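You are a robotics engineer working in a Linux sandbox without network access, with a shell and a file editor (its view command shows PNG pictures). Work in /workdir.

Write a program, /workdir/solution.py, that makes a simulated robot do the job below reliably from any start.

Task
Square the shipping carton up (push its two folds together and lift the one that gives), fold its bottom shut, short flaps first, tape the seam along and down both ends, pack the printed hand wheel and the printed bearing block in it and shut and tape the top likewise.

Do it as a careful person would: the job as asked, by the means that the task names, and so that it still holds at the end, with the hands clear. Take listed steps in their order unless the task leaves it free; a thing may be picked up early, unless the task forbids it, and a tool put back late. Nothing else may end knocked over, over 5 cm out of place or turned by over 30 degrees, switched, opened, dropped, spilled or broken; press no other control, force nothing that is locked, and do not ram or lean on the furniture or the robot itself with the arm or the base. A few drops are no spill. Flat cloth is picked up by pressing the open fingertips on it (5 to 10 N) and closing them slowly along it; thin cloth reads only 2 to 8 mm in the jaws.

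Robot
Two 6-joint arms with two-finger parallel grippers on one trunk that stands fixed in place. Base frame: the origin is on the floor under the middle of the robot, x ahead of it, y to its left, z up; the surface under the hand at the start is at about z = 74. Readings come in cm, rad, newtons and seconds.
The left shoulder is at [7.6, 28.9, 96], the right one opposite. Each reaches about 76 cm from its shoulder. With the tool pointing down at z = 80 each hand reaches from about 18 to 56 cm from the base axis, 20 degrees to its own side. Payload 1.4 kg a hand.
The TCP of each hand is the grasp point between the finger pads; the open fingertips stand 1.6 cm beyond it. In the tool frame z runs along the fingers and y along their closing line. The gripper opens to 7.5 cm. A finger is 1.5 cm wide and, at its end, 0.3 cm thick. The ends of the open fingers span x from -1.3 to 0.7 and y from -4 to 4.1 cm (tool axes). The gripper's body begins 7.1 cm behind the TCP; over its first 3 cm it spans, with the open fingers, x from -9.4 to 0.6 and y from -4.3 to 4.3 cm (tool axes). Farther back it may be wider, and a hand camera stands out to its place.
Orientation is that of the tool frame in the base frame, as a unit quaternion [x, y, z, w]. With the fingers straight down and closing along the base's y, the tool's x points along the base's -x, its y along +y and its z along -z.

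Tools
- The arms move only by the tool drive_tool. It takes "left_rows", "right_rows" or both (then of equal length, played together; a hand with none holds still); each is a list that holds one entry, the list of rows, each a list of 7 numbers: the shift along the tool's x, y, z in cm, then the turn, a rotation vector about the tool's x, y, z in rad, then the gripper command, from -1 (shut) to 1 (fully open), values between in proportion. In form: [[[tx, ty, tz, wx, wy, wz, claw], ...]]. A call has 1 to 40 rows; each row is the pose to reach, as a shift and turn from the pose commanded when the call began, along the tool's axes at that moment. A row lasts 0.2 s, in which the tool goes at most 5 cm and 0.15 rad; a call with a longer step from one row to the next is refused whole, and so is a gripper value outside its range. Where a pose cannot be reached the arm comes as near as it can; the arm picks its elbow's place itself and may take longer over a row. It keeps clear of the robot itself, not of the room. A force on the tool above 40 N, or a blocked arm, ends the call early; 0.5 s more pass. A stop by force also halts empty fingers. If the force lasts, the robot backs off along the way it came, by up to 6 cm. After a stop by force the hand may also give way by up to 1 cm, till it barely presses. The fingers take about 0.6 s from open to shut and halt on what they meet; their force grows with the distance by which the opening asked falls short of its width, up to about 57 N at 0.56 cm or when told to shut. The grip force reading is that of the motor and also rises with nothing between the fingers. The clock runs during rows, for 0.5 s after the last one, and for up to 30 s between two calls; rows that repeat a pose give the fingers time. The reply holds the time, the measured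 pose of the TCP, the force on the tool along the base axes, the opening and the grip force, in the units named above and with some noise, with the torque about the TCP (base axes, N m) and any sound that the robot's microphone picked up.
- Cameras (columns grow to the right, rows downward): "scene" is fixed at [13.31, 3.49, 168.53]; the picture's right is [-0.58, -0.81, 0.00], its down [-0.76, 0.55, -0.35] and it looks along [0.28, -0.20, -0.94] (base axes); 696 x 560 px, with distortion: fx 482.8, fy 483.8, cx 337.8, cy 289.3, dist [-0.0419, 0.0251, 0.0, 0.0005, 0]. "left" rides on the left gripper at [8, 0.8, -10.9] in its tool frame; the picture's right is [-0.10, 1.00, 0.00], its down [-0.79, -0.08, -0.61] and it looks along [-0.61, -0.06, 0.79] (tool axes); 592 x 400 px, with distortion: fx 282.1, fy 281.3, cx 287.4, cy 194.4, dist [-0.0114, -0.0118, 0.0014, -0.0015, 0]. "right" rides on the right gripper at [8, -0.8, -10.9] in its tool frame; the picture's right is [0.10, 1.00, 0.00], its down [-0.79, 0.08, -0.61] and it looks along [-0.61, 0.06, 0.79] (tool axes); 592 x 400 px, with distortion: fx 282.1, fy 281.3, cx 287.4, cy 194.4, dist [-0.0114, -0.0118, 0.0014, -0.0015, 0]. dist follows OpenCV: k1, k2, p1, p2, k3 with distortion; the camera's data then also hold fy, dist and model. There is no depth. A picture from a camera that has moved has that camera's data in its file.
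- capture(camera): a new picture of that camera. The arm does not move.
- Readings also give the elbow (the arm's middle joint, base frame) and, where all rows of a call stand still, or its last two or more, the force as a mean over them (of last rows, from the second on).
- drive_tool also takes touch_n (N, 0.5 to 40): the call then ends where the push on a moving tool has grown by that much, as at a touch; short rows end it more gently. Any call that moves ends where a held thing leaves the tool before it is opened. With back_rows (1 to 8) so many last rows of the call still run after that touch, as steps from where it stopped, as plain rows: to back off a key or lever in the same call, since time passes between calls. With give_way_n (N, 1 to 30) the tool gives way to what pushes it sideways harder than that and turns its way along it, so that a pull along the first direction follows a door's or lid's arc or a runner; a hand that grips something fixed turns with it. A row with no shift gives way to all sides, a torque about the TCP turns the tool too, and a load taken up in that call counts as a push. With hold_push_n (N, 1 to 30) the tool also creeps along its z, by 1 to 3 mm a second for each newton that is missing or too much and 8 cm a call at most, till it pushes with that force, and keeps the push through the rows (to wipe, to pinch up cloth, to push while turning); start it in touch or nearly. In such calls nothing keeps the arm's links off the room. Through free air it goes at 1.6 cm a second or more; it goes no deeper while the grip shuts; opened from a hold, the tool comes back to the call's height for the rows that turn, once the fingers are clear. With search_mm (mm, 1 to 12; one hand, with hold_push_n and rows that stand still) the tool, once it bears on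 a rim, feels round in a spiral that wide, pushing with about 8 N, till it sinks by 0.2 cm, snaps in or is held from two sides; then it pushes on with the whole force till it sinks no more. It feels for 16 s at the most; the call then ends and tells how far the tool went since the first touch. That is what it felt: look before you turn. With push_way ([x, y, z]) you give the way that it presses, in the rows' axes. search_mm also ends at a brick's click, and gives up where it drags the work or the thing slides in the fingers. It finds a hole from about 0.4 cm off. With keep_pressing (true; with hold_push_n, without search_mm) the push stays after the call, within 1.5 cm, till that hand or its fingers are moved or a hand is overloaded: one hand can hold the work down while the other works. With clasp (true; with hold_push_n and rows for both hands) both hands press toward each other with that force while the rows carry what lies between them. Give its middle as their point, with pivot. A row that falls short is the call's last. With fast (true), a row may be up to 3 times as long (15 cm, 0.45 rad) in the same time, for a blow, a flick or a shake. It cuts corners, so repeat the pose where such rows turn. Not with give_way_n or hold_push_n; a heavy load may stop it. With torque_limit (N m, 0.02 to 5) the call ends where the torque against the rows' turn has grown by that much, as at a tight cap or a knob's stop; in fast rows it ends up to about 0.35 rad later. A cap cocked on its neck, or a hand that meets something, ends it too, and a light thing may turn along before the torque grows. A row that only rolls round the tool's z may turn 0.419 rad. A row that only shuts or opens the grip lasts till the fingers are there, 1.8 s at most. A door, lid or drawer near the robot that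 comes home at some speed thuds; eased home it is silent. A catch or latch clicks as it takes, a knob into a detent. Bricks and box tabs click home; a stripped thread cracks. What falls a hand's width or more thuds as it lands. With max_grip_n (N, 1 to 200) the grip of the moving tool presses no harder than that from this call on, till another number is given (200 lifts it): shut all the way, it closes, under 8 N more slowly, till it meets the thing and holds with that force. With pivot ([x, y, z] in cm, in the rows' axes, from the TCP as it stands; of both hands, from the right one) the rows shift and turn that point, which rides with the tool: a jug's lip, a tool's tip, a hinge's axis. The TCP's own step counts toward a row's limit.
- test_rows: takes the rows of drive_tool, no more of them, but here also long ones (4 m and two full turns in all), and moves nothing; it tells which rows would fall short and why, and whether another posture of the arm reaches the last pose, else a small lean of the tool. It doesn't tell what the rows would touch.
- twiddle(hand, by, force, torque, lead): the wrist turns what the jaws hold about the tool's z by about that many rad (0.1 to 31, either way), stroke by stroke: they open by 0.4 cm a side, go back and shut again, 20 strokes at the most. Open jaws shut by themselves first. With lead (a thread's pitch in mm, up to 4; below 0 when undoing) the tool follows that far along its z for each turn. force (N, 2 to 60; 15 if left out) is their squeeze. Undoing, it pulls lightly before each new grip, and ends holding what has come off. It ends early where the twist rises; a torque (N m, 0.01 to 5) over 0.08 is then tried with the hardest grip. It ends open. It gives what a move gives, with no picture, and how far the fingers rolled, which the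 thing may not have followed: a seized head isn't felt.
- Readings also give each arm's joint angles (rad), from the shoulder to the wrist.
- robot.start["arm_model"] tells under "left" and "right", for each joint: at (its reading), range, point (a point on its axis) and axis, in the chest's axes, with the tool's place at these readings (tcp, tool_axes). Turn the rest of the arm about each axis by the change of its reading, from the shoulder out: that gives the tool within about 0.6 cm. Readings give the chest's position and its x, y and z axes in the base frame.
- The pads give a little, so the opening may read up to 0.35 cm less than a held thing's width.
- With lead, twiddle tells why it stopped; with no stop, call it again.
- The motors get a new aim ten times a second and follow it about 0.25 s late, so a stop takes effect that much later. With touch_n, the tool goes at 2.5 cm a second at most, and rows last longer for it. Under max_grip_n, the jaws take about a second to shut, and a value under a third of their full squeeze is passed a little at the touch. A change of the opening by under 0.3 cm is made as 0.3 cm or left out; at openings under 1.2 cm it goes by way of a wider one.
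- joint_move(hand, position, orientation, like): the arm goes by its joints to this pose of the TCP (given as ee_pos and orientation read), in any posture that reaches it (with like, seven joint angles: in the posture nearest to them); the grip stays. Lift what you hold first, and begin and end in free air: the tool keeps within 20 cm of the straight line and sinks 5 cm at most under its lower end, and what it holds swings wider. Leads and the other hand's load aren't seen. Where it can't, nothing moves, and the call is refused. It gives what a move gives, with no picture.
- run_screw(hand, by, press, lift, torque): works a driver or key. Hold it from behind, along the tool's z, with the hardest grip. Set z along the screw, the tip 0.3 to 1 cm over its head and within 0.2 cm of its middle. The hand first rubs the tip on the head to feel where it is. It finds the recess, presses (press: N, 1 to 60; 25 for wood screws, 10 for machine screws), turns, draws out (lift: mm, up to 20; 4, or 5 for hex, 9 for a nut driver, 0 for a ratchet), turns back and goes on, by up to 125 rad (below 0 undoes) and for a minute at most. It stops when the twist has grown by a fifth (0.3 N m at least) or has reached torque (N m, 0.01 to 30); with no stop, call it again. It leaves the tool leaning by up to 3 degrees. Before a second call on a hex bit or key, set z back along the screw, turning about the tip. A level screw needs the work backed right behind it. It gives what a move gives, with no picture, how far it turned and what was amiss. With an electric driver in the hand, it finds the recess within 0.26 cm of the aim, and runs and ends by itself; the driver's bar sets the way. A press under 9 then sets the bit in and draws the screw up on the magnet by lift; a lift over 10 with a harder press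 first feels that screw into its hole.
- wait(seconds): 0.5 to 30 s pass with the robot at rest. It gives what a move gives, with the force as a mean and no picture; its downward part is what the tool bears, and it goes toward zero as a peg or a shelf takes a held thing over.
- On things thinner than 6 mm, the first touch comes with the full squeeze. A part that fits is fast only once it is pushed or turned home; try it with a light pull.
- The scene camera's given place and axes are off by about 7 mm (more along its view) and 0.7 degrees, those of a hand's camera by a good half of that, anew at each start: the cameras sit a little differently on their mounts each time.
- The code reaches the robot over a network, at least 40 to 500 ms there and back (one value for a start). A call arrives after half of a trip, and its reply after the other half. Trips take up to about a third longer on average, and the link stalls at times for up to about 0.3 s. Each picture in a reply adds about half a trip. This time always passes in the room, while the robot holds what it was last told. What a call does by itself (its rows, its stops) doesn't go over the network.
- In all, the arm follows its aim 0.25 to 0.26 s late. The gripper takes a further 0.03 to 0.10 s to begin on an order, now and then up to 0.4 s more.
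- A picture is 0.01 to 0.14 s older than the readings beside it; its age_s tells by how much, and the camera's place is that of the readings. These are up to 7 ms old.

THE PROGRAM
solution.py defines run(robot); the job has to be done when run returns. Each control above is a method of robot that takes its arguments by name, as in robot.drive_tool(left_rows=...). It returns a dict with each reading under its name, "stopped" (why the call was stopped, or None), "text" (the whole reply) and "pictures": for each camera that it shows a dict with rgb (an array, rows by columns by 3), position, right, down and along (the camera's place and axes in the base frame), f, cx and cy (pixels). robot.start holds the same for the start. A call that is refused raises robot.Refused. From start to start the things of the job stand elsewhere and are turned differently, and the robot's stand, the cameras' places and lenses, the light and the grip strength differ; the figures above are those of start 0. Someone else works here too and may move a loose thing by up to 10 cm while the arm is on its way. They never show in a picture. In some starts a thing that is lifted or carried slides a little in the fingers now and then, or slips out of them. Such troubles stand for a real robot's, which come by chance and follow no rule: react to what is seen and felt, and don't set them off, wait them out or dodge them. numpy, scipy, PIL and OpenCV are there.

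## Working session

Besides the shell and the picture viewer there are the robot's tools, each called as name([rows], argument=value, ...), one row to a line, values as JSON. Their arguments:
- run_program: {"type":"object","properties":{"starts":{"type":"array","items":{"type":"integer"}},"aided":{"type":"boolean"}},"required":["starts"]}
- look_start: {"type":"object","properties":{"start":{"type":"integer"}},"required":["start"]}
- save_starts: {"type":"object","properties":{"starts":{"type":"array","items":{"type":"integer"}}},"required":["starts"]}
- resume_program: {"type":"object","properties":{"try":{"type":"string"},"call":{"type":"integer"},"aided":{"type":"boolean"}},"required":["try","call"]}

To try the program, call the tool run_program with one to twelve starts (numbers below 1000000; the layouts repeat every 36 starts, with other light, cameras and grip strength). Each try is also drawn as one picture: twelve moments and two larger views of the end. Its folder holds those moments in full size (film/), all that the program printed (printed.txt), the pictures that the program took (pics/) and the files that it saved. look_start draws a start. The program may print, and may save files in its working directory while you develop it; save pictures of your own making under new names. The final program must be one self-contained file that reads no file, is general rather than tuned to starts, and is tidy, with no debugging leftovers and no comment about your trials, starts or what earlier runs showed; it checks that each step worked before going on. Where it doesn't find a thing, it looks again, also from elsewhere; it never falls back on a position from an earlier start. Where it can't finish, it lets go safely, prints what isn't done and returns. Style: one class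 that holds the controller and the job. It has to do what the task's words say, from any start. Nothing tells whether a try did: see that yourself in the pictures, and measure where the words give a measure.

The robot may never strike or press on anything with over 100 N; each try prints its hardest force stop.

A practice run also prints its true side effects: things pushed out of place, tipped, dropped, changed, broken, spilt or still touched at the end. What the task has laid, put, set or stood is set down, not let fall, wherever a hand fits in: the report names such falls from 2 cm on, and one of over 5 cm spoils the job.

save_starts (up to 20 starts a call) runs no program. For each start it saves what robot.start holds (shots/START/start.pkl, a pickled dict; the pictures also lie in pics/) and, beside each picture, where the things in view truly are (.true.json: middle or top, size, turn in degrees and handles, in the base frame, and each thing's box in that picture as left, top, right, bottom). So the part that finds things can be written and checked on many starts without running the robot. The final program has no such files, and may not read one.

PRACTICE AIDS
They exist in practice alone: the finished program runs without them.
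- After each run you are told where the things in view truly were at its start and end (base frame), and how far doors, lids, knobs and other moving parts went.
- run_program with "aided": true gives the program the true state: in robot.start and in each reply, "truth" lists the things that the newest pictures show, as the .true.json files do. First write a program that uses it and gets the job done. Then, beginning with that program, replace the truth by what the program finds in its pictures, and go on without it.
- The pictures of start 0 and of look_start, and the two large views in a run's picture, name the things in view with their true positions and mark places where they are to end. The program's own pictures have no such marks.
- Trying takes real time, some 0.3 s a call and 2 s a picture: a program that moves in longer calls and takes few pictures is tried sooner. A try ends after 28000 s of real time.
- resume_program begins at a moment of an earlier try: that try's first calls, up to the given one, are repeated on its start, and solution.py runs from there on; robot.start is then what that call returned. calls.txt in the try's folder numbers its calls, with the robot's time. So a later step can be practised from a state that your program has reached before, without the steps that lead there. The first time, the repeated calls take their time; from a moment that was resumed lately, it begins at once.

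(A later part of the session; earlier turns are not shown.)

```bash
cd /workdir && cat src/4_steps.py | tail -c +28800
```

```text
* Z + (depth - gap) * inward, 50, inward * cos(angle) * share * CREASE[long] / radius
        clear = (0, 5.8, 0, 2.5)
        half = [clear, (0, 5.8, 0, 0.8), (14, 5.8, 1.1), (28, 5.9, 1.5), (42, 5.8, 1.5)]
        whole = half + [(57, 5.6, 1.3), (73, 5.3, 1.2), (90, 5, 1.2), (65, 5.3, 0.2), (35, 5.8, 0, 2.5)]
        turns = [(pusher, whole, (0, -1.3)) for pusher in fresh]
        if len(fresh) == 2:
            turns[:1] = [("right", half, (0.3, 2.5)), ("left", whole, (0.9, 1.5))]
        way_in = [on_flap(*stop) if hand == pusher else backing(*back, *stop)
                  for pusher, stops, back in turns for stop in stops + [clear]] + [on_flap(10, 5.8, 0, 2.5)]
        if long:
            stops = [(45, 5.4, 0), (65, 5, 0.4), (90, 4.7, 1.2)]
            back = [(75, 4.8, 0.6), (60, 5, 0.3), (40, 5.3, 0), (20, 5.5, 0, 3)]
        else:
            sprung = self.flap(inward)
            last = (130 if self.top_is_up() else 145) + (sprung > 60) * np.clip(1.6 * (92 - sprung), -10, 20)
            stops = [(45, 5.6, 0), (75, 5, 0.6), (90, 4.5, 1.05), (105, 4.2, 1.15), (120, 4, 1.15), (last, 4, 1.25)]
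            back = [(last - 10, 4, 0.4), (105, 4.3, 0.2), (90, 4.5, 0), (60, 5, 0), (30, 5.5, 0, 3)]
        options = []
        for skew in range(0, 41, 8):
            ways = [[(*touching(hand, place, Ry(-skew) @ leaning(inward, tilt), force), 1.5, place, force @ inward)
                     for place, tilt, force in way]
                    for way in (way_in + [on_flap(*stop) for stop in stops], [on_flap(*stop) for stop in back])]
            options.append((self.ease(hand, ways[0] + ways[1], 1.5) - skew / 200, *ways))
        return max(options, key=lambda option: option[0])

    def fold(self, long):
        """Both hands fold a pair of flaps in from the sides, and hold them until the creases have set. Where they push
        against each other, the soft arms are driven on until the fingertips have got as far as they should."""
        fresh = [hand for hand in HANDS if self.flap(self.inward(hand, long)) < (35 if long else 20)]
        ways = {hand: self.fold_way(hand, long, fresh) for hand in HANDS}
        self.travel({hand: ways[hand][1][0] for hand in HANDS})
        self.check_carton()
        self.jammed = not long  # until the flaps are seen to have folded
        inward, trim, way = np.array([self.inward(hand, long) for hand in HANDS]), np.zeros(2), []
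        for stops in zip(*[ways[hand][1][1:] for hand in HANDS]):
            steered = stops[0][4] > 2.5
            for _ in range(3 if steered else 1):
                way.append([(stop[0] + more * along, stop[1]) for stop, more, along in zip(stops, trim, inward)])
                if not steered:
                    trim = 0.4 * trim
                    break
                self.follow(dict(zip(HANDS, zip(*way))), speed=1)
                way, lag = [], V(*[(stop[3] - self.tip(hand)) @ along for hand, stop, along in zip(HANDS, stops, inward)])
                trim = np.clip(trim + 0.8 * lag, -1, 3)
                if lag.sum() < 1:
                    break
        self.follow(dict(zip(HANDS, zip(*way))), speed=1)
        self.wait(27 if long or self.top_is_up() else 4)
        self.follow({hand: ways[hand][2] for hand in HANDS}, speed=1.2, hold=0)
        self.set_flaps(long, 53 if long else 90)

    def clasp(self, stops):
        """Clasps the long walls with the pads of the outer fingers, and gives each hand's poses from there on. A stop
        is the share of the way, the place between the pads, the carton's yaw, the gap to its walls and the force."""
        def poses(hand, pitches):
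            for share, place, yaw, gap, force in stops:
                outward = SIDE[hand] * heading(90 + yaw)
                R = Rz(yaw) @ Ry(-np.interp(share, (0, 0.6, 1), pitches)) @ Rx(-SIDE[hand] * 33) @ DOWN
                pad = place + outward * (SHORT + BOARD / 2 + gap)
                yield *touching(hand, pad, R, -force * outward, V(0, SIDE[hand] * 3.75, 1.6)), 7.5
        ways = self.best_pair({hand: [list(poses(hand, pitches)) for pitches in product((30, 40, 15), (0, 12, 25), (10, 25, 35))]
                               for hand in HANDS}, 7.5)
        self.travel({hand: ways[hand][0] for hand in HANDS})
        self.check_carton()
        self.follow({hand: ways[hand][1:3] for hand in HANDS}, speed=0.8)
        return {hand: ways[hand][3:] for hand in HANDS}

    def shove(self, place, yaw):
        """Slides the carton to a place and a yaw when its long flaps are folded."""
        shift, twist = (place - self.rim()) * V(1, 1, 0), wrap(yaw - self.long_axis(), 180)
        stops = [(0, 3, 0, 7), (0, 1, 0, 0), *[(f, 0, 5, 0) for f in np.linspace(0, 1, 7)], (1, 1, 0, 0), (1, 3, 0, 7)]
        turns = [self.long_axis() + twist * stop[0] for stop in stops]
        ways = self.clasp([(share, self.rim() + share * shift - 2 * heading(turn) + (lift - 1.9) * Z, turn, gap, force)
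                           for turn, (share, gap, force, lift) in zip(turns, stops)])
        self.follow(ways, speed=1, hold=0)
        self.carton = self.carton._replace(centre=self.carton.centre + shift, axes=Rz(twist) @ self.carton.axes)

    def tip_over(self):
        """Clasps the carton at its near upper corners. Lifted there, it swings its far lower edge back; then it is
        rolled over that edge onto its far wall."""
        self.set_flaps(0, 90)
        self.set_flaps(1, 90)
        carton, yaw, tall = self.carton, self.long_axis(), WALL + FLAP
        edge = np.clip(self.edge + 17, 44, self.foot(carton.centre[1] + V(-8, 8)).min() - 12) - tall
        corner, stops = carton.axes.T @ (Rz(yaw) @ V(2.1 - LONG, 0, WALL - 1.9)), []
        for share, gap, force, lift in [
                (0, 3, 0, 3), (0, 1, 0, 0), (0, 0, 5, 0), *[(f, 0, 5, 0.5 + 3 * f) for f in np.linspace(0.1, 0.6, 6)],
                *[(f, 0, 5, 0) for f in np.linspace(0.6, 1, 5)], (1, 0, 5, -1.3), (1, 1, 0, -1), (1, 3, 0, 3)]:
            turn = yaw * max(1 - share / 0.6, 0)
            x = np.interp(share, (0, 0.6, 1), (carton.centre[0] + LONG, edge - 2, edge))
            x += tall * sin(90 * share) - LONG * cos(90 * share)
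            tipped = resting((x, carton.centre[1]), Rz(turn) @ Ry(90 * share) @ Rz(-yaw) @ carton.axes, 90, carton.flaps)
            stops.append((share, tipped.centre + tipped.axes @ corner + lift * Z, turn, gap, force))
        ways = self.clasp(stops)
        self.follow({hand: ways[hand][:6] for hand in HANDS}, speed=1, hold=3)
        self.follow({hand: ways[hand][6:-2] for hand in HANDS}, speed=1)
        self.follow({hand: ways[hand][-2:] for hand in HANDS}, speed=0.8, hold=0)
        self.carton = tipped

    def square_place(self):
        x, y, _ = np.minimum(self.stands[False][0], 45)
        return V(x, min(y, max(self.side - 24, x - 55)), 0)

    def pack_place(self):
        return V(np.clip(self.edge + 10.5, 39.5, 45), min(self.stands[False][0][1], max(self.side - 22, -10), -5), 0)
```

```bash
cd /workdir && cat src/5_tape.py
```

```text
    # ---------------------------------------------------------------- the tape gun

    def gun_pose(self, gun, hold, grip=GUN_GRIP):
        return gun.centre + Rz(gun.yaw) @ grip, Rz(gun.yaw) @ hold

    @staticmethod
    def gun_load(hold, grip):
        return np.column_stack([(GUN_BALLS[:, :3] - grip) @ hold, GUN_BALLS[:, 3]])

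    def taping_ease(self, gun):
        """How well the right hand can take the gun for taping as it lies."""
        pose = self.gun_pose(gun, GUN_HOLD)
        return self.ease("right", [pose, self.above(pose, 8)], 5.2, ("gun", "arm"))

    def take_gun(self, hold, grip=GUN_GRIP):
        """Takes the gun by its handle. Gives the place where it lay."""
        self.travel({"right": (*self.above(self.gun_pose(self.things["gun"], hold, grip), 8), 6.5)})
        gun = self.see_close("right", "gun")
        self.gun_home, self.gun_taken = self.gun_home if self.gun_taken else gun, True
        pose = self.gun_pose(gun, hold, grip)
        self.follow({"right": [self.above(pose, 5), pose]}, speed=1.5)
        del self.things["gun"]
        if not 1.5 < self.grip(0, "right") < 3.2:
            self.follow({"right": [(*pose, 6.5), self.above(pose, 8)]})
            raise Trouble("the fingers missed the gun's handle")
        self.load["right"] = self.gun_load(hold, grip)
        self.put_down["right"] = lambda: self.bring_gun(gun, hold, grip)
        return gun

    def lift_gun(self, hold, grip=GUN_GRIP):
        self.follow({"right": [self.carrying(self.shifted("right", 7 * Z), hold, grip)]}, speed=1.2, hold=0)

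    def bring_gun(self, goal, hold, grip=GUN_GRIP):
        self.give_room("right")
        pose = self.gun_pose(goal, hold, grip)
        self.travel({"right": self.carrying((pose[0] + 7 * Z, pose[1]), hold, grip)}, speed=2.5)
        self.set_gun_down(goal, hold, grip)

    def carrying(self, pose, hold, grip, share=1.0):
        return pushing("right", pose, ((GUN_MIDDLE - grip) @ hold, share * GUN_WEIGHT * Z))

    def set_gun_down(self, gun, hold, grip=GUN_GRIP):
        pose = self.gun_pose(gun, hold, grip)
        self.follow({"right": [self.carrying((pose[0] + 0.6 * Z, pose[1]), hold, grip), pose]}, speed=1)
        self.let_go("right", "gun")
        self.things["gun"] = gun
        self.follow({"right": [self.above(pose, 8)]}, hold=0)

    def swivel_gun(self, goal):
        """Takes the gun from its handle's end and lays it at the goal."""
        gun, options = self.things["gun"], []
        for pitch, roll, back in product((0, 12, 24, 36), (0, -10, -20), (0, 2.5)):
            hold, grip = Rx(roll) @ Ry(-pitch) @ DOWN, GUN_GRIP - back * X
            poses = [self.gun_pose(place, hold, grip) for place in (gun, goal)]
            ease = self.ease("right", poses + [self.above(pose, 8) for pose in poses], 5.2, ("gun", "arm"))
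            options.append((ease - pitch / 200 - back / 10 + roll / 50, hold, grip))
        _, hold, grip = max(options, key=lambda option: option[0])
        gun = self.take_gun(hold, grip)
        first, last = (self.gun_pose(place, hold, grip) for place in (gun, goal))
        if abs(first[0][1] - last[0][1]) > 12:
            self.lift_gun(hold, grip)
            return self.bring_gun(goal, hold, grip)
        self.follow({"right": [self.carrying((p + 2 * Z, R), hold, grip) for p, R in
                               (first, between(first, last, 0.5), last)]}, speed=1.2, turn=0.09, hold=0)
        self.set_gun_down(goal, hold, grip)

    def gun_rest(self):
        """Where to lay the gun so that the hand gets the grip that taping needs: at home, or swung round near it."""
        if self.taping_ease(self.gun_home) >= 0.9:
            return self.gun_home
        handle = self.gun_pose(self.gun_home, DOWN)[0]
        handle[0] = min(handle[0], max(self.edge + 11, 33))
        places = [Thing(handle - Rz(yaw) @ GUN_GRIP, yaw) for yaw in range(20, 85, 5)]
        return max(places, key=lambda place: self.taping_ease(place) - place.yaw / 1000)

    # ---------------------------------------------------------------- taping

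    def seam_axes(self):
        """Axes along the seam away from the robot, to its left and up."""
        return Rz(self.long_axis())

    def roller_pose(self, place, pitch):
        """The hand's pose that puts the gun's roller at a place, given in the seam's axes from the middle of the top.
        An offset to the side comes mostly from the gun sitting askew in the fingers."""
        gun = self.seam_axes() @ Ry(pitch) @ Rx(90) @ Ry(2 * self.offset[1])
        return self.rim() + BOARD / 2 * Z + self.seam_axes() @ place + gun @ (GUN_GRIP - ROLLER), gun @ GUN_HOLD

    def roller_command(self, place, pitch, force=(0, 0, 0)):
        return pushing("right", self.roller_pose(place + self.trim + self.offset, pitch),
                       ((GUN_MIDDLE - GUN_GRIP) @ GUN_HOLD, GUN_WEIGHT * Z),
                       ((ROLLER - GUN_GRIP) @ GUN_HOLD, self.seam_axes() @ force))

    def roller(self):
        """Where the readings put the roller, in the seam's axes."""
        p, R = self.pose("right")
        return (p + R @ GUN_HOLD.T @ (ROLLER - GUN_GRIP) - self.rim() - BOARD / 2 * Z) @ self.seam_axes() - self.offset

    def roll(self, place, pitch, force=(0, 0, 0), steer=(1, 1, 1), tries=1, speed=0.8):
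        """Moves the roller and corrects its place along the axes that are steered. Counts the rips of drawn tape."""
        rips = 0
        for _ in range(tries):
            self.follow({"right": [self.roller_command(place, pitch, force)]}, speed=speed)
            rips += self.heard.count("rip")
            error = (place - self.roller()) * steer
            self.trim = np.clip(self.trim + 0.7 * error, -2.5, 2.5)
            if np.abs(error).max() < 0.3:
                break
        return rips

    def feel(self, place, pitch, toward, force=2.5):
        """Pushes the gun on a face of the carton that it should meet at this place, and corrects the offset by that."""
        for depth in (0, 1.5, 3):
            self.roll(place + depth * toward, pitch, force * toward, 1 - np.abs(toward))
            beyond = (self.roller() - place) @ toward
            if beyond < depth + 0.6:
                self.offset = self.offset + beyond * toward
                return
        raise Trouble("the gun does not meet the carton")

    def gun_joints(self, way):
        """The right arm's joint angles along a way of the roller, and the least room to their limits."""
        solved = [inverse("right", self.roller_pose(V(*place), pitch)) for *place, pitch in way]
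        return np.array([q for q, _ in solved]), min(reach for _, reach in solved)

    def press_seam(self, along, stops, skews, way):
        """Ease and commands, one for each (height, force, opening), for the left hand to bear on both long flaps
        while the gun goes its way."""
        right, options = self.gun_joints(way)[0], []
        for skew, tilt in product(skews, (42, 50, 58)):
            R = leaning(heading(self.long_axis() + skew), tilt)
            poses = [(*touching("left", self.rim() + self.seam_axes() @ V(along, 0, BOARD / 2 + height), R, -force * Z,
                                V(0.6, 0, 1.6)), width) for height, force, width in stops]
            left = np.tile(inverse("left", poses[-1])[0], (len(way), 1))
            room = self.clearance("left", left, stops[-1][2], ("carton",), right).min()
            options.append((min(self.ease("left", poses), room / 2 + 0.5) + room / 1000, poses))
        return max(options, key=lambda option: option[0])

    def flap_press(self):
        return self.press_seam(-3, ((7, 0, 7.5), (4, 0, 7.5), (2, 6, 7), (1, 10.5, 6), (0.5, 13, 5.5), (0, 15, 5)), (-25,), FAR_WAY)

    def anchor_press(self):
        return self.press_seam(5, [(5, 0, 1.5), (0.3, 0, 1.5)] + [(0, force, 1.5) for force in (8, 13, 17)], (-75, -60, -45), NEAR_WAY)

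    def bear_down(self, poses):
        """Presses the left hand on the seam, through these poses or until it presses hard enough."""
        self.travel({"left": poses[0]})
        if self.way_out.get("right") is None:
            self.check_carton()
        self.way_out["left"] = lambda: self.follow({"left": [poses[1][:2], poses[0][:2]]}, speed=1.5, hold=0)
        for way in [poses[1:3]] + [[pose] for pose in poses[3:]]:
            self.follow({"left": way}, speed=1)
            if self.now["left_wrist_force"][2] > 24:
                return

    def leave_seam(self):
        """Takes the roller off the carton and upward, which cuts the tape."""
        along, _, height = self.roller()
        along += 2 * np.sign(along) * (height < 0)
        pitch = np.interp(along, (-11, -7, -2, 3, 9), (46, 50, 65, 78, 86))
        self.follow({"right": [self.roller_command(V(along, 0, height), pitch)]}, speed=0.8)
        self.follow({"right": [self.roller_command(V(along, 0, 8), max(pitch, 60))]}, speed=1.5)

    def tape(self):
        """Holds the long flaps down and rolls tape up the far wall, along the seam and down the near wall."""
        self.trim, self.offset = np.zeros(3), np.zeros(3)
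        self.give_room("right")
        rest = self.gun_rest()
        self.take_gun(GUN_HOLD)
        self.lift_gun(GUN_HOLD)
        self.bear_down(self.flap_press()[1])
        if self.tip("left")[2] > self.rim()[2] + 2.4:
            raise Trouble("the long flaps don't lie flat")
        self.set_flaps(1, 90)
        self.travel({"right": self.roller_command(V(7.5, -6, 5), 86)}, speed=2.5)
        self.way_out["right"] = self.leave_seam
        self.feel_for_carton()
        self.tape_wall(REACH, 88, -4.5 * X, (-2.6, -4, -5.2, -4, -2.6, -0.9))
        self.tape_far_end()
        self.way_out.pop("left")()
        self.travel({"left": self.shifted("left", self.seam_axes() @ V(-2, 20, 2))})
        self.tape_top()
        self.roll_top(-7.7, 2)
        self.bear_down(self.anchor_press()[1])
        self.tape_near_end()
        self.tape_wall(-REACH, 36, V(4.2, 0, -0.5), (-2.6, -1.2, -2.6, -4, -5.2))
        self.rolled = True
        for hand in HANDS[::-1]:
            self.way_out.pop(hand)()
        self.bring_gun(rest, GUN_HOLD)

    def tape_wall(self, along, pitch, force, heights):
        """Rolls up and down a wall, and again a little to the side until the tape rips to the end of the way."""
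        middle, total = self.offset[1], 0
        for attempt, aside in enumerate(ASIDE):
            self.offset[1] = middle + aside
            if attempt:
                self.roll(V(along + np.sign(along) * 0.8, 0, heights[0]), pitch, tries=2)
            rips = [self.roll(V(along, 0, height), pitch, force, (0, 1, 1)) for height in heights]
            total += sum(rips)
            if sum(rips) >= 2 and any(rips[-2:]):
                return
        if total < 4:
            raise Trouble("the tape does not take on the end wall")
        self.offset[1] = middle

    def feel_for_carton(self):
        """Touches the carton's top and far wall with the gun, to learn how far off the readings are."""
        self.roll(V(7.5, -6, 3.2), 86)
        self.feel(V(7.5, -6, ROLLER_RADIUS), 86, -Z, 3.5)
        self.follow({"right": [self.roller_command(place, 87) for place in (V(7.5, -6, 3), V(REACH + 2, 0, 3))]}, hold=0)
        self.roll(V(REACH + 2, 0, -3), 88, tries=2, speed=1.5)
        self.feel(V(REACH, 0, -3), 88, -X)

    def roll_top(self, along, force=7):
        """Rolls to a place on the seam. Gives the count of rips, or None if the roller has dropped over an edge."""
        rips = self.roll(V(along, 0, ROLLER_RADIUS), np.interp(along, *SEAM_PITCH), -force * Z, (1, 1, 0))
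        drop = ROLLER_RADIUS + 0.5 - self.roller()[2]
        if drop < 1:
            self.offset[2] -= drop
            return rips

    def land(self, along):
        """Sets the roller on the seam from above."""
        pitch = np.interp(along, *SEAM_PITCH)
        self.roll(V(along, 0, 3.2), pitch, tries=2)
        self.roll(V(along, 0, ROLLER_RADIUS), pitch, -3.5 * Z, (1, 1, 0))
        self.offset[2] += self.roller()[2] - ROLLER_RADIUS

    def tape_far_end(self):
        """Lifts the roller over the far edge, sets it down and rolls back to that edge."""
        def climb():
            self.trim[0] = 0
            self.roll(V(REACH + 0.8, 0, -0.5), 88, steer=(0, 1, 0))
            self.roll(V(REACH + 0.3, 0, 3.2), 86, tries=2)
            self.land(7.6)
        climb()
        for along in (7.6, 8.4, 9.1, 9.7, 10.2):
            if self.roll_top(along) is None:
                return climb()

    def tape_top(self):
        """Rolls along the seam. Where the tape stops ripping, it sets the roller down anew, a little to the side."""
        along, ripped, attempt, middle = 7.6, 7.6, 0, self.offset[1]
        while along > -7.8:
            rips, reached = self.roll_top(along), self.roller()[0]
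            along -= 0.9
            if rips and reached < ripped - 0.5:
                ripped, attempt, middle = reached, 0, self.offset[1]
            elif reached < ripped - 3.2:
                attempt += 1
                if attempt > 4:
                    raise Trouble("the tape does not take on the seam")
                self.trim[:2] = 0
                self.roll(V(reached, 0, 3.2), np.interp(reached, *SEAM_PITCH))
                self.offset[1], along = middle + 1.25 * ASIDE[attempt], min(ripped + 0.5, 7.6)
                self.land(along)

    def tape_near_end(self):
        """Rolls on until the roller drops over the near edge, and feels for the wall below it."""
        for along in np.arange(-7.7, -15, -0.7):
            if self.roll_top(along, 6) is None:
                break
        else:
            raise Trouble("the gun does not find the near edge")
        self.offset[0] += self.roller()[0] + REACH - 0.6
        self.trim[0] = 0
        self.roll(V(-REACH - 1.2, 0, -1.5), 36, steer=(1, 1, 0))
        self.roll(V(-REACH - 1.2, 0, -3), 36, tries=2)
        self.feel(V(-REACH, 0, -3), 36, X)

    # ---------------------------------------------------------------- the job

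    def next_step(self):
        """What is to be done next, by what was last seen: its name, the action and how often it may be tried."""
        carton, top = self.carton, self.taped > 0
        if not self.stands:
            return "find the things", self.survey, 3
        end, gun = "top" if top else "bottom", self.things["gun"]
        if self.taped == 2:
            if np.linalg.norm(gun.centre - self.gun_home.centre) > 2.5 or abs(wrap(gun.yaw - self.gun_home.yaw)) > 14:
                return "put the tape gun back", lambda: self.swivel_gun(self.gun_home), 5
            return None
        if not standing(carton):
            if carton.shear < 30:
                return "open the flat carton", self.open_up, 16
            return "stand the carton " + ("on its bottom" if top else "up"), self.stand_up, 4
        if top != self.top_is_up():
            return "turn the carton over", self.tip_over, 4 * top
        for name in PARTS:
            if top and name not in self.packed:
                return "pack the " + name, lambda: self.pack(name), 6
        long, short = carton.flaps[int(top), ::2].min(), carton.flaps[int(top), 1::2].min()
        shorts, longs = (f"fold the {kind} {end} flaps" for kind in ("short", "long"))
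        for_shorts, for_longs = (f"turn the carton for its {kind} {end} flaps" for kind in ("short", "long"))
        place = self.stands[top][0] if top else self.square_place()
        across = self.stands_at(place, 90, np.clip(self.tries[for_shorts] / 2, 1 if top else 2, 2))
        flat = 80 + 6 * across + 5 * self.tries[longs] - 3 * max(self.tries[shorts] - 1, 0)  # else the long flaps jam
        if long < 35 and short < flat:
            if not top and abs(carton.shear - 90) > 6 and carton.flaps[0, 1::2].max() < 20:
                if not self.stands_at(place, 90, 4):
                    return "turn the carton to square it", lambda: self.turn(place, 90), 4
                return "square the carton", self.twist, 5
            if not across:
                return for_shorts, lambda: self.turn(place, 90), 7
            if self.jammed:
                return f"spread the long {end} flaps", self.spread, 3
            return shorts, lambda: self.fold(0), 7
        if long < 35:
            half_shut = carton.flaps[int(top), ::2].max() > 35
            if not self.stands_at(*self.stands[top], np.clip(self.tries[for_longs] / 2, 1 + half_shut, 2)):
                return for_longs, lambda: self.turn(*self.stands[top]), 9
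            return longs, lambda: self.fold(1), 4
        if not self.stands_at(*self.stands[top], 2) and self.tries["slide the carton to tape its " + end] < 3:
            return "slide the carton to tape its " + end, lambda: self.shove(*self.stands[top]), 3
        if self.taping_ease(gun) < 0.5:
            return "lay the gun ready", lambda: self.swivel_gun(self.gun_rest()), 10
        return "tape the " + end, self.tape, 5

    def let_loose(self):
        """After a trouble: draws the hands back and sets down what they still hold."""
        self.wait(1)
        for hand in HANDS:
            if self.load[hand] is not None and self.now[hand + "_width"] < 0.6:
                self.load[hand] = None
                del self.put_down[hand]
                self.way_out.pop(hand, None)
        for hand in HANDS[::-1]:
            self.attempt(lambda: self.withdraw(hand))
        for put_down in list(self.put_down.values()):
            put_down()

    def attempt(self, *actions):
        """Runs the actions, up to the first trouble. Tells whether there was none."""
        try:
            for action in actions:
                action()
            return True
        except (Trouble, self.robot.Refused) as trouble:
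            self.trouble = str(trouble)
            return False

    def run(self):
        while step := self.next_step():
            name, action, limit = step
            self.tries[name] += 1
            checks = [self.see_carton, self.find_missing] if self.stands else []
            if self.tries[name] > limit or not (self.attempt(action, *checks) or any(
                    self.attempt(self.let_loose, *checks) for _ in range(3))):
                self.attempt(self.let_loose)
                print("Not done: could not", name, "nor do what comes after it. Last trouble:", self.trouble)
                return
        print("Done: the carton is packed and taped.")


def run(robot):
    Job(robot).run()
```

```bash
cd /workdir && cat src/3_see.py; cat dev/sim.py dev/e54.py
```

```text
    # ---------------------------------------------------------------- seeing

    def capture(self, camera):
        """A view by a camera, set right as far as that is known, with the arms blanked out."""
        self.now = {**self.now, **self.robot.capture(camera=camera)}
        view = view_of(self.now["pictures"][camera])
        if camera == "scene":
            view = view._replace(lens=view.lens + self.lens_error)
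            view = against(view, self.backdrop) if self.backdrop else view
        else:
            (read, read_axes), (place, axes) = self.read(camera), self.pose(camera)
            view = view._replace(eye=place + axes @ read_axes.T @ (view.eye - read), axes=axes @ read_axes.T @ view.axes)
        for hand in set(HANDS) - {camera}:
            middles, radii = arm_balls(hand, self.joints(hand), self.width[hand], self.load[hand])
            for pixel, distance, radius in zip(project(view, middles), depth(view, middles), radii + 1):
                if distance > radius and np.abs(pixel).max() < 3000:
                    cv2.circle(view.open, tuple(np.int32(pixel)), int(radius * view.lens[0] / distance), 0, -1)
        return view

    def sight(self, hand, q, targets):
        """Room between an arm and the scene camera's lines of sight to the targets."""
        middles, radii = arm_balls(hand, q, self.width[hand], self.load[hand])
        offset = middles - self.eye
        along = np.maximum(offset @ unit(targets - self.eye).T, 0)
        return (np.sqrt(np.maximum((offset ** 2).sum(-1)[..., None] - along ** 2, 0)).min(-1) - radii).min(-1)

    def look(self, targets):
        """Takes the arms out of the scene camera's view of the targets and gives that view."""
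        goals = {}
        for hand in HANDS:
            now = self.joints(hand)
            if self.sight(hand, now, targets) > 1.5:
                continue
            poses = [(V(6, 30 * SIDE[hand], height) + reach * heading(SIDE[hand] * swing),
                      Rz(SIDE[hand] * swing) @ leaning(X, tilt))
                     for swing, reach, height, tilt in product(range(-15, 106, 15), (24, 32, 42), (86, 98), (0, 30))]
            poses = [pose for pose in poses if inverse(hand, pose)[1] > 0.1]
            q = np.array([inverse(hand, pose)[0] for pose in poses])
            merit = (np.minimum(self.sight(hand, q, targets), 4) + 10 * np.minimum(self.clearance(hand, q, without=("arm",)) - 4, 0)
                     - np.abs(q - now).max(1) - 0.3 * np.abs(q - now).sum(1))
            if np.abs(q - now).max(1)[np.argmax(merit)] > 0.1:
                goals[hand] = poses[np.argmax(merit)]
        if goals:
            self.travel(goals)
        return self.capture("scene")

    def views(self, targets, count=4):
        """One view of the targets after another: by the scene camera, then by the hands' cameras, each time from the
        place that shows best what they haven't shown yet."""
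        if self.overhead:
            yield self.look(targets)
        options, wanted = [], np.ones(len(targets))
        for hand, swing, reach, height, tilt in product(HANDS, range(-75, 76, 15), range(20, 50, 6), (96, 102), (0, 12, 25)):
            p, R = V(6, 30 * SIDE[hand], height) + reach * heading(swing), leaning(heading(swing), tilt)
            q, room = inverse(hand, (p, R))
            if room > 0.05 and self.clearance(hand, q, 7.5, ("arm",)) > 2:
                rays = unit(targets - p - R @ LENS)
                ahead, aside = np.degrees(np.arcsin(rays @ R[:, :2] * (-1, 1))).T
                shown = ramp(np.abs(ahead - 28), 25, 15) * ramp(np.abs(aside), 40, 25)
                options.append((shown * rays[:, 2] ** 2, hand, (p, R, 7.5)))
        for _ in range(min(count, len(options))):
            shown, hand, pose = options.pop(np.argmax([option[0] @ wanted for option in options]))
            wanted *= 1 - 0.9 * shown
            options = [(merit * (0.5 if apart(other, pose)[0] < 8 else 1), by, other) for merit, by, other in options]
            self.give_room(hand)
            self.travel({hand: pose})
            self.wait(0.5)
            yield self.capture(hand)
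            if self.overhead:
                yield self.capture("scene")

    def survey(self):
        """Finds the table's edges and the things on it, and sets the arms and the scene camera right."""
        self.carton, self.things, self.backdrop, self.edge = None, {}, None, 18
        table = V(*product((28, 45, 62), range(-62, 26, 12), [TABLE]))
        for view in self.views(table):
            if self.see_table(view):
                break
        else:
            raise Trouble("the carton or the leaflet is not to be seen")
        self.calibrate()
        if self.overhead:
            if not self.see_table(self.look(table)):
                self.see_carton()
            self.backdrop = blanked(self.capture("scene"), self.carton, 6)
        self.find_missing()
        self.gun_home = self.things["gun"]
        self.plan_stands()

    def see_table(self, view):
        """Reads the whole layout from one view. Tells whether the flat carton and the leaflet show in it."""
        share, place, yaw = spot(view, "flat carton", (25, -50), (68, 20), range(-90, 90, 10))
        if share < 0.6:
            return False
        judge = carton_judge(view)
        carton = max((fit_carton(judge, resting(place, Rz(yaw + flip) @ LYING, 2, (0, 0, 0, 0)), 0.4) for flip in (0, 180)),
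                     key=lambda fit: fit[0])[1]
        share, place, yaw = spot(blanked(view, carton), "leaflet", (carton.centre[0] + 8, -50), (95, 20), range(-16, 17, 8))
        if share < 0.3:
            return False
        self.carton, self.seen, self.leaflet = carton, carton, Thing(place - X, yaw - 2)
        self.things = {name: thing for name in SIZE if (thing := self.locate(view, name))}
        places = np.array([thing.centre for thing in self.things.values()] + [carton.centre + V(-9, 12, 0)])
        edge, side = table_edges(view)
        self.edge, self.side = min(edge, places[:, 0].min() - 2), max(side, places[:, 1].max() + 2)
        return True

    def vantages(self, hand):
        """Poses from which a hand's camera sees the flat carton's whole outline, from one side after another."""
        for aside in (0, 35, -35, 18, -18):
            toward, options = heading(azimuth(self.carton.centre - SHOULDER * V(1, -SIDE[hand], 1)) + aside), []
            for tilt, distance, ahead in product(range(0, 41, 5), (34, 38, 42, 46), (25, 30)):
                eye, R = self.carton.centre - distance * leaning(toward, tilt + ahead)[:, 2], leaning(toward, tilt)
                q, reach = inverse(hand, (eye - R @ LENS, R))
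                if reach > 0.1 and self.clearance(hand, q, 0, ("arm",)) > 3:
                    cut = ramp(unit(panels(self.carton) - eye) @ R[:, 0], -0.1, 0.1).max()
                    options.append((tilt + ahead + distance + 80 * cut, (eye - R @ LENS, R)))
            if options:
                yield min(options, key=lambda option: option[0])[1]

    def calibrate(self):
        """Finds the errors of the joints' readings and of the scene camera that best explain how the flat carton shows
        to the hands' cameras."""
        carton, sightings = self.carton, []

        def miss(x):
            misses = [x]
            for hand, pose, middle, axes in sightings:
                own = x[3:12] if hand == "left" else x[12:]
                p, R = actual(hand, pose, own[:6] * SLACK)
                misses += [(p + R @ (middle + 0.3 * own[6:]) - carton.centre - V(*doubt * x[:2], BOARD)) / 0.25,
                           Rot.from_matrix(R @ axes @ carton.axes.T @ Rz(-0.6 * doubt * x[2])).as_rotvec() / 0.015]
            return np.concatenate(misses)
        x, doubt = np.zeros(21), 0.9 if self.overhead else 4
        for hand in HANDS:
            self.give_room(hand)
            count = 0
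            for pose in self.vantages(hand):
                self.travel({hand: (*pose, 0)})
                self.wait(0.5)
                view = self.capture(hand)
                seen, (p, R) = sighting(view, carton), self.pose(hand)
                if misfit(view, seen) < 0.15:
                    sightings.append((hand, nominal(hand, (p, R), self.slack[hand]), R.T @ (seen.centre - p), R.T @ seen.axes))
                    x = least_squares(miss, x, loss="soft_l1", f_scale=1.5).x
                    self.slack = {"left": x[3:9] * SLACK, "right": x[12:18] * SLACK}
                    count += 1
                if count == 3:
                    break
            if not count:
                raise Trouble("the " + hand + " hand's camera does not see the carton")
        self.carton = self.seen = resting(carton.centre + doubt * x[:3], Rz(0.6 * doubt * x[2]) @ carton.axes, carton.shear, carton.flaps)
        view = self.capture("scene")
        self.lens_error[2:] += project(view, carton.centre) - project(view, self.carton.centre)

    def locate(self, view, name, near=None, least=0.5):
        """A part or the gun as it shows in a view, anywhere on the table or near a place; or None."""
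        low, high = ((16, -80 if name == "gun" else -50), (82, 36)) if near is None else (near - 12, near + 12)
        share, place, yaw = spot(view, name, low, high, YAWS[name])
        return Thing(place + SIZE[name][2] / 2 * Z, yaw) if share > least and place[0] > self.edge - 2 else None

    def find(self, name):
        """Looks for a loose thing all over the table. A part may be in the carton."""
        areas = [V(*product((28, 45, 62), range(-64, -15, 12) if name == "gun" else range(-22, 27, 12), [TABLE]))]
        fits_in = name in PARTS and self.top_is_up()
        if fits_in:
            areas.insert(0, self.carton.centre + V(*product((-4, 4), (-4, 4), [-3])))
        found = (self.locate(view, name, least=0.35 if fits_in else 0.5) for view in chain(*map(self.views, areas)))
        thing = next(filter(None, found), None)
        if thing and fits_in and box_distance(thing.centre + Z, carton_box(self.carton)) < 0:
            self.packed.add(name)
        elif thing:
            self.things[name] = thing
            self.packed.discard(name)
        elif name not in self.packed:
            raise Trouble("the " + name + " is not to be seen")

    def find_missing(self):
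        for name in sorted(set(SIZE) - set(self.things) - self.packed):
            self.find(name)

    def see_close(self, hand, name):
        """Looks at a thing with the hand that is about to take it."""
        known = self.things.pop(name)
        thing = self.locate(self.capture(hand), name, known.centre, 0.15 if name == "gun" else 0.3)
        if thing is None:
            raise Trouble("the " + name + " is gone")
        turned = wrap(thing.yaw - known.yaw, 360 if name == "gun" else 180) * (name != "wheel")
        shift = thing.centre - known.centre
        off = np.linalg.norm(shift + (Rz(known.yaw + turned) - Rz(known.yaw)) @ GUN_GRIP * (name == "gun"))
        if off > 2.5 or abs(turned) > 20:
            self.things[name], self.seen_close = thing, name
            raise Trouble("the " + name + " was moved")
        trust = np.interp(max(off, abs(turned) / 7), (1.2, 2.5), (0.35, 0.8))
        self.things[name] = Thing(known.centre + trust * shift, known.yaw + trust * turned)
        return self.things[name]

    def see_carton(self):
        """Sees how the carton lies now, starting from how it should, and where the other things are. Gives the view."""
        for view in self.views(np.vstack([panels(self.carton), panels(self.seen)]).reshape(-1, 3)):
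            judge = carton_judge(view)
            folded = standing(self.carton) and self.seen.flaps[int(self.top_is_up()), ::2].min() > 40
            bends = range(42, 97, 6) if folded else range(-30, 121, 6)
            merit, carton = fit_carton(judge, self.carton, 1.3, bends)
            for limit, guesses in ((0.08, lambda: [fit_carton(judge, self.carton, 4)[1], self.seen]),
                                   (0.2, lambda: tumbled(view, judge, self.seen))):
                for guess in guesses() if misfit(view, carton) > limit else []:
                    merit, carton = max((merit + 10, carton), fit_carton(judge, guess, 2, bends), key=lambda fit: fit[0])
                    merit = judge(carton)
            if misfit(view, carton) < 0.25 and sample(view.open, project(view, panels(carton))).mean() > 0.6:
                self.carton = self.seen = carton
                self.jammed = self.jammed and carton.flaps[int(self.top_is_up()), 1::2].min() < 15
                if self.rolled:
                    self.taped, self.rolled = self.taped + bool(not standing(carton) or tape_shows(view, carton)), False
                for name in set(self.things) - {self.seen_close}:
                    thing = self.things[name]
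                    self.things[name] = self.locate(blanked(view, carton), name, thing.centre, 0.62) or thing
                self.seen_close = None
                return view
        raise Trouble("the carton is not to be seen")

    def check_carton(self):
        """Makes sure that the carton was not moved while the hands came to it."""
        if not self.overhead:
            return
        judge = carton_judge(self.capture("scene"))
        merit, carton = fit_carton(judge, self.carton, 4)
        if merit > judge(self.carton) + 45 and apart(carton, self.carton)[0] > 2:
            self.carton = carton
            raise Trouble("the carton was moved")

# offline dry run of a job step with an ideal arm
exec(open('/workdir/dev/env.py').read())
def dry(run,state):
    st=unpack_(pickle.load(open(rundir(run)+f'/state{state:03d}.pkl','rb')))
    class Dry(Job):
        def read(s,h): return s.command[h]
        def play(s,rows,**o):
            s.log.append(rows)
            for h,r in rows.items(): s.command[h]=nominal(h,r[-1][0],s.slack[h]); s.width[h]=r[-1][1]
        def grip(s,w,*hs,force=0):
            for h in hs: s.width[h]=w
            return 2
        def wait(s,t): pass
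        def check_carton(s): pass
        def capture(s,c): return None
    j=Dry.__new__(Dry); j.__dict__.update(st); j.log=[]; j.put_down={}; j.way_out={}; j.backdrop=None
    return j
exec(open('/workdir/dev/sim.py').read())
j=dry('111:132',253); j.stand_up(); print(show(j.carton)); 
j.look(np.vstack([panels(j.carton),panels(j.seen)]).reshape(-1,3))
for rows in j.log[-2:]:
  for h,r in rows.items():
    for pose,w in r:
        q=inverse(h,pose)[0]; m,rad=arm_balls(h,q,w); d=box_distance(m,carton_box(j.carton))-rad
        print(h,pose[0].round(1),pose[1][:,2].round(2),round(d.min(),1),d.argmin(),m[d.argmin()].round(1))
  print()
```

```bash
cd /workdir && cat src/1_geo.py; python3 dev/e54.py
```

```text
"""Squares up a flat shipping carton, shuts and tapes its bottom, packs two printed parts and shuts and tapes the top.

Lengths are in cm, forces in N, angles in degrees (joint angles in rad). A pose is (position, axes) in the base frame.
"""
import re
from collections import Counter, namedtuple
from contextlib import suppress
from itertools import chain, product

import cv2
import numpy as np
from scipy.optimize import least_squares, minimize
from scipy.spatial.transform import Rotation as Rot


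def V(*numbers):
    return np.array(numbers, float)


def unit(v):
    return np.asarray(v, float) / np.linalg.norm(v, axis=-1, keepdims=True)


def sin(angle):
    return np.sin(np.radians(angle))


def cos(angle):
    return np.cos(np.radians(angle))


def wrap(angle, period=360):
    return (angle + period / 2) % period - period / 2


def heading(angle):
    return V(cos(angle), sin(angle), 0)


def azimuth(v):
    return np.degrees(np.arctan2(v[1], v[0]))


def spin(axis, rad):
    """Rotation matrices about a coordinate axis, one for each angle."""
    i, j = (axis + 1) % 3, (axis + 2) % 3
    R = np.zeros(np.shape(rad) + (3, 3))
    R[..., axis, axis] = 1
    R[..., i, i] = R[..., j, j] = np.cos(rad)
    R[..., j, i] = np.sin(rad)
    R[..., i, j] = -R[..., j, i]
    return R


def Rx(angle):
    return spin(0, np.radians(angle))


def Ry(angle):
    return spin(1, np.radians(angle))


def Rz(angle):
    return spin(2, np.radians(angle))


def frame(z, x):
    """Axes with this z, and with an x as near to the given one as can be."""
    z = unit(z)
    x = unit(x - z * (z @ x))
    return np.column_stack([x, np.cross(z, x), z])


def leaning(toward, tilt):
    """Fingers that point down and lean toward a level direction, with the camera under them."""
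    return frame(toward * sin(tilt) - Z * cos(tilt), -toward)


def between(a, b, share):
    turn = Rot.from_matrix(a[1].T @ b[1]).as_rotvec()
    return a[0] + share * (b[0] - a[0]), a[1] @ Rot.from_rotvec(share * turn).as_matrix()


def apart(a, b):
    """Distance and angle (rad) between two poses."""
    return np.linalg.norm(a[0] - b[0]), np.arccos(np.clip((np.trace(a[1].T @ b[1]) - 1) / 2, -1, 1))


def box_distance(points, box):
    centre, R, half = box
    d = np.abs((points - centre) @ R) - half
    return np.linalg.norm(np.maximum(d, 0), axis=-1) + np.minimum(d.max(-1), 0)


X, Y, Z = np.eye(3)
DOWN = leaning(X, 0)
TABLE = 74.0
MIDDLE = V(43, -10, TABLE + 8)  # of the room in which the work is done

# The arms. The left one is the mirror image of the right one.
HANDS = ("left", "right")
SIDE = {"left": 1.0, "right": -1.0}
OTHER = {"left": "right", "right": "left"}
SHOULDER = V(6, -30, 96)
LOW = V(-2.583, -1.536, 0.035, -1.536, 0.035, -2.059)
HIGH = V(3.019, 2.059, 3.054, 1.536, 3.107, 2.059)
STIFFNESS = V(296, 320, 320, 8.8, 8.8, 8.8)  # N m per rad, from the command to the true joint
FLEX = 0.25  # give that the readings don't show, as a share of that which they show
SLACK = np.radians(V(0.3, 0.7, 0.6, 4, 1.1, 3.5))  # how far the joints' readings may be off
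TRUED = V(0, 0.5, 2, 0.64, 1.57, 0)  # at these joint angles the tool's place is read rightly all the same
TIP, LENS = V(0, 0, 1.6), V(8, 0, -10.9)
TRUNK = (V(2, 0, 60), np.eye(3), V(15.8, 45, 29))
POST, POST_RADIUS = V(-6.4, 0), 5.5
# Balls (x, y, z, radius) that cover the upper arm, the forearm, the wrist, the hand and a shut finger.
BALLS = [np.array(balls, float) for balls in (
    [(0, 0, 7, 5), (0, 0, 13, 4.5), (0, 0, 19, 4.5), (0, 0, 26.4, 5.5)],
    [(4, 0, 5, 5), (10, 0, 6, 4), (15, 0, 6, 3.8), (20, 0, 6, 3.8), (24.5, 0, 6, 4.5)],
    [(3.7, 0, 3, 4.2), (7.4, 0, 0, 3.8), (7.4, 0, 6, 3.8)],
    [(-4.4, 0, -13.5, 3.4), (-4.4, 0, -10.3, 3.2), (-8.2, 0, -9, 2), (-1.5, 2.4, -7.5, 2.3), (-1.5, -2.4, -7.5, 2.3),
     (-4.5, 2.6, -7.5, 2.2), (-4.5, -2.6, -7.5, 2.2), (-7.4, 2.4, -7.2, 2.3), (-7.4, -2.4, -7.2, 2.3),
     (0.5, 0, -12.3, 1.5), (3, 0, -12.3, 1.5), (5.5, 0, -12.3, 1.5), (8.4, -0.8, -12.2, 2.2)],
    [(0, 0.2, 0.9, 0.8), (-0.4, 0.4, -0.7, 1.2), (-1.2, 0.7, -2.6, 1.7), (-1.2, 1.1, -5, 1.8), (-3.4, 1.1, -4.4, 1.8),
     (-6.6, 1.1, -5.9, 1.8)])]
RADII = np.concatenate([balls[:, 3] for balls in BALLS + BALLS[-1:]])


def links(hand, q):
    """Frames of upper arm, forearm, wrist and tool for joint angles of shape (..., 6)."""
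    q = np.moveaxis(np.asarray(q, float), -1, 0)
    R0 = spin(2, q[0])
    p1, R1 = SHOULDER + R0 @ V(2, 0, 0), R0 @ spin(1, q[1])
    p2, R2 = p1 + R1 @ V(0, 0, 26.4), R1 @ spin(1, q[2] - np.pi / 2)
    p3, R3 = p2 + R2 @ V(24.5, 0, 6), R2 @ spin(1, q[3])
    R4 = R3 @ spin(2, np.pi / 2 - q[4]) @ spin(0, q[5]) @ Ry(90)
    p4 = p3 + R3 @ V(7.4, 0, 0) + R4 @ V(4.4, 0, 16.63)
    mirror = V(1, -SIDE[hand], 1)
    return [(p * mirror, R * np.outer(mirror, mirror)) for p, R in ((p1, R1), (p2, R2), (p3, R3), (p4, R4))]


def forward(hand, q):
    return links(hand, q)[-1]


def inverse(hand, pose):
    """Joint angles for a pose, and the room (rad) that is left to their limits: below 0 it is out of reach."""
    mirror = V(1, -SIDE[hand], 1)
    p, R = pose[0] * mirror, pose[1] * np.outer(mirror, mirror)
    wrist = p - R @ V(4.4, 0, 16.63) - SHOULDER
    q1 = np.arctan2(wrist[1], wrist[0])
    A = spin(2, -q1) @ R
    yaw = np.arcsin(np.clip(A[1, 2], -1, 1))
    pitch = (np.arctan2(-A[2, 2], A[0, 2]) + np.pi / 2) % (2 * np.pi) - np.pi / 2
    B = (spin(1, pitch) @ spin(2, yaw)).T @ A
    out, up = np.hypot(*wrist[:2]) - 2 - 7.4 * np.cos(pitch), wrist[2] + 7.4 * np.sin(pitch)
    upper, fore, span = 26.4, np.hypot(24.5, 6), np.hypot(out, up)
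    bend = np.arccos(np.clip((span ** 2 - upper ** 2 - fore ** 2) / (2 * upper * fore), -1, 1))
    q2 = np.arctan2(out, up) - np.arctan2(fore * np.sin(bend), upper + fore * np.cos(bend))
    q3 = bend + np.arctan2(6, 24.5)
    q = V(q1, q2, q3, pitch - q2 - q3 + np.pi / 2, np.pi / 2 - yaw, np.arctan2(B[2, 1], B[1, 1]))
    return q, min((q - LOW).min(), (HIGH - q).min(), (upper + fore - span) / 10)


def drift(hand, slack):
    return forward(hand, TRUED + slack)[0] - forward(hand, TRUED)[0]


def actual(hand, pose, slack):
    """Where the tool truly is at a pose that the robot reads or is told, if its joints are off by the slack."""
    p, R = forward(hand, inverse(hand, pose)[0] + slack)
    return p - drift(hand, slack), R


def nominal(hand, pose, slack):
    """What to tell the robot to get a pose, or a near one if it lies a little beyond the joints' limits."""
    pose = (pose[0] + drift(hand, slack), pose[1])

    def miss(q):
        p, R = forward(hand, q + slack)
        return np.r_[p - pose[0], 15 * Rot.from_matrix(R @ pose[1].T).as_rotvec()]
    q = np.clip(inverse(hand, pose)[0] - slack, LOW + 0.006, HIGH - 0.006)
    if np.linalg.norm(miss(q)) > 0.01:
        q = least_squares(miss, q, bounds=(LOW + 0.005, HIGH - 0.005), max_nfev=15).x
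        if np.linalg.norm(miss(q)) > 4:
            raise Trouble("a pose is out of reach")
    return forward(hand, q)


def pushing(hand, pose, *loads):
    """The command under which the soft arm rests at this pose and exerts the loads: (point in tool axes, force)."""
    q = inverse(hand, pose)[0]
    p, R = forward(hand, q + 1e-5 * np.vstack([np.zeros(6), np.eye(6)]))
    for point, force in loads:
        moved = p + R @ point
        q = q + (moved[1:] - moved[0]) @ force * 1e3 / STIFFNESS
    return forward(hand, q)


def touching(hand, place, R, force=(0, 0, 0), tip=TIP):
    """The command that puts the fingertips at a place, pushing with a force."""
    pose = (place - R @ tip, R)
    return pushing(hand, pose, (tip, force)) if np.any(force) and inverse(hand, pose)[1] > -0.1 else pose


def arm_balls(hand, q, width, load=None):
    """Middles and radii of the balls that cover an arm and its load (balls in tool axes)."""
    mirror = V(1, -SIDE[hand], 1)
    finger = BALLS[4][:, :3] + V(0, width / 2, 0)
    tool = [BALLS[3][:, :3] * mirror, finger, finger * V(1, -1, 1)] + ([] if load is None else [load[:, :3]])
    local = [balls[:, :3] * mirror for balls in BALLS[:3]] + [np.vstack(tool)]
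    middles = [p[..., None, :] + points @ np.swapaxes(R, -1, -2) for (p, R), points in zip(links(hand, q), local)]
    return np.concatenate(middles, -2), RADII if load is None else np.r_[RADII, load[:, 3]]


# The carton. Its axes run along the long walls, across them and from bottom to top. Shear is the angle between
# the walls; flaps are the angles (90 is shut) at the bottom and at the top, each long, short, long and short.
Carton = namedtuple("Carton", "centre axes shear flaps")
LONG, SHORT, WALL, FLAP, BOARD = 10.68, 7.68, 4.8, 7.6, 0.35
CREASE = (19, 26)  # N cm that bend a short flap and a long one
LYING = np.column_stack([Y, Z, X])
BOTTOM_UP = np.column_stack([X, -Y, -Z])


def panels(carton):
    """Corners of the four walls and the eight flaps."""
    across = V(-cos(carton.shear), sin(carton.shear), 0)
    posts = [LONG * a * X + SHORT * b * across for a, b in ((-1, -1), (1, -1), (1, 1), (-1, 1))]
    a, b = np.array(posts), np.roll(posts, -1, 0)
    along, half = np.array([X, across, -X, -across]), (WALL - V(0, 0.4, 0, 0.4))[:, None] * Z
    quads = [[a - half, b - half, b + half, a + half]]
    for end, angles in zip((-1, 1), carton.flaps[..., None]):
        c, d = a + 0.3 * along + end * half, b - 0.3 * along + end * half
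        out = FLAP * (cos(angles) * end * Z + sin(angles) * along[:, [1, 0, 2]] * V(-1, 1, 0))
        quads.append([c, d, d + out, c + out])
    return carton.centre + np.swapaxes(quads, 1, 2).reshape(12, 4, 3) @ carton.axes.T


def resting(place, axes, shear, flaps):
    """A carton that rests on the table. The flaps may be given in pairs: bottom short and long, top short and long."""
    flaps = np.array(flaps, float).reshape(2, -1)
    carton = Carton(V(place[0], place[1], 0), axes, shear, flaps if flaps.size == 8 else flaps[:, [1, 0, 1, 0]])
    return carton._replace(centre=carton.centre + Z * (TABLE + BOARD / 2 - panels(carton)[..., 2].min()))


def standing(carton):
    return abs(carton.axes[2, 2]) > 0.5


def carton_box(carton):
    local = (panels(carton).reshape(-1, 3) - carton.centre) @ carton.axes
    low, high = local.min(0) - BOARD / 2, local.max(0) + BOARD / 2
    return carton.centre + carton.axes @ (low + high) / 2, carton.axes, (high - low) / 2


# Loose things lie at a middle and a yaw. The gun's axes run to its nose, to the left of that and up as it lies.
Thing = namedtuple("Thing", "centre yaw")
PARTS = ("block", "wheel")
SIZE = {"block": V(7.2, 2.8, 3.4), "wheel": V(5.1, 5.1, 3.0), "gun": V(30.7, 12.5, 5.8)}
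GUN_BALLS = np.array([(3.6, 0.75, 0, 6), (-13, -1.85, 0, 3), (-9, -1.85, 0, 3), (-4.5, -1.85, 0, 3),
                      (10.3, -2.5, 0, 3), (13.6, -4, 1.4, 2.2), (13.6, -4, -1.4, 2.2)])
GUN_GRIP = V(-6.5, -1.85, -0.5)
GUN_HOLD = Ry(-10) @ DOWN @ Rz(180)  # the tool's axes in the gun's while taping
GUN_WEIGHT, GUN_MIDDLE = 4.3, V(1.5, 0, 0)
ROLLER, ROLLER_RADIUS = V(14.15, -5.05, 0), 1.2
REACH = LONG + 2.2  # from the carton's middle to the roller on an end wall
# The roller's outermost places (along, beside and over the seam) and the gun's pitch there.
FAR_WAY = ((7.5, -14, -3, 86), (15, 0, -3, 88), (13, 0, -5.2, 88), (13.5, 0, 3, 86), (7.6, 0, 1.2, 82))
NEAR_WAY = ((-7.7, 0, 1.2, 48), (-14.5, 0, -1, 36), (-13, 0, -5.2, 36))
SEAM_PITCH = (-11, -9.5, -7, -2, 3, 9), (36, 42, 50, 65, 78, 83)  # places along the seam, and the gun's pitch there
ASIDE = (0, 0.9, -0.9, 1.8, -1.8, 2.9, -2.9, 4, -4)  # where to try beside the seam if the tape doesn't take


def thing_balls(name, thing):
    balls = {"gun": GUN_BALLS, "wheel": np.array([(0, 0, -0.5, 2.8)]),
             "block": np.array([(-2, 0, -0.5, 2.1), (0, 0, 0, 2), (2, 0, -0.5, 2.1)])}[name]
    return np.column_stack([thing.centre + balls[:, :3] @ Rz(thing.yaw).T, balls[:, 3]])


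class Trouble(Exception):
    """A step did not go as it should."""


c=[45. -9. 79.] up=+t yaw=0 tilt=0 sh=89 fl=90 90 90 90|0 0 0 0
right [53.9 -9.  90.3] [ 0.3 -0.  -1. ] -3.6 25 [51.8 -9.  88.8]
right [53.5 -9.  91. ] [ 0.3 -0.  -1. ] -2.9 25 [51.4 -9.  89.4]
right [52.5 -9.  91.9] [ 0.3  0.  -0.9] -2.1 25 [50.5 -9.  90.2]
right [51.4 -9.  92.9] [ 0.4  0.  -0.9] -1.3 25 [49.6 -9.  91.1]

right [ 51.2 -12.8  92.8] [ 0.4 -0.1 -0.9] -1.3 25 [ 49.3 -12.9  91.1]
right [ 50.7 -16.6  92.9] [ 0.3 -0.2 -0.9] -0.9 25 [ 48.7 -16.8  91.2]
right [ 49.9 -20.4  93. ] [ 0.3 -0.3 -0.9] 1.4 27 [ 46.4 -18.5  94.2]
right [ 48.8 -24.1  93.2] [ 0.2 -0.3 -0.9] 2.3 30 [ 45.1 -15.7  95.7]
right [ 47.5 -27.7  93.5] [ 0.1 -0.4 -0.9] 2.7 30 [ 44.4 -19.   95.6]
right [ 45.8 -31.1  93.7] [ 0.1 -0.5 -0.9] 4.1 19 [ 44.5 -21.   96.4]
right [ 44.1 -34.   93.5] [-0.  -0.5 -0.9] 6.0 19 [ 43.9 -23.7  96.1]
right [ 43.  -35.3  92.9] [-0.1 -0.5 -0.9] 7.0 19 [ 44.  -25.2  95.8]
right [ 42.5 -35.6  92.2] [-0.1 -0.4 -0.9] 7.4 19 [ 44.6 -25.7  95.4]
right [ 42.4 -35.3  91.3] [-0.1 -0.4 -0.9] 7.4 19 [ 45.4 -25.9  95.1]
right [ 42.6 -34.7  90.5] [-0.1 -0.3 -0.9] 7.2 19 [ 46.5 -25.8  94.8]
right [ 43.  -33.8  89.7] [-0.1 -0.2 -1. ] 6.9 19 [ 47.6 -25.5  94.5]
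right [ 43.5 -32.7  88.9] [-0.1 -0.2 -1. ] 6.5 19 [ 48.8 -25.2  94.3]
right [ 44.3 -31.5  88.2] [-0.1 -0.1 -1. ] 6.1 30 [ 48.8 -24.6  92.9]
right [ 45.1 -30.2  87.5] [-0.1 -0.1 -1. ] 5.6 30 [ 50.2 -24.1  92.7]
right [ 46.1 -28.9  87. ] [-0.1  0.  -1. ] 5.1 30 [ 51.6 -23.7  92.6]
right [ 47.1 -27.9  86.5] [-0.   0.1 -1. ] 4.9 30 [ 53.  -23.5  92.5]
right [ 48.  -27.7  86.1] [ 0.   0.1 -1. ] 5.6 30 [ 54.3 -24.2  92.3]
right [ 48. -30.  86.] [ 0. -0. -1.] 8.0 28 [ 49.2 -26.6  91. ]
right [ 48. -30.  86.] [ 0. -0. -1.] 8.0 28 [ 49.2 -26.6  91. ]
```

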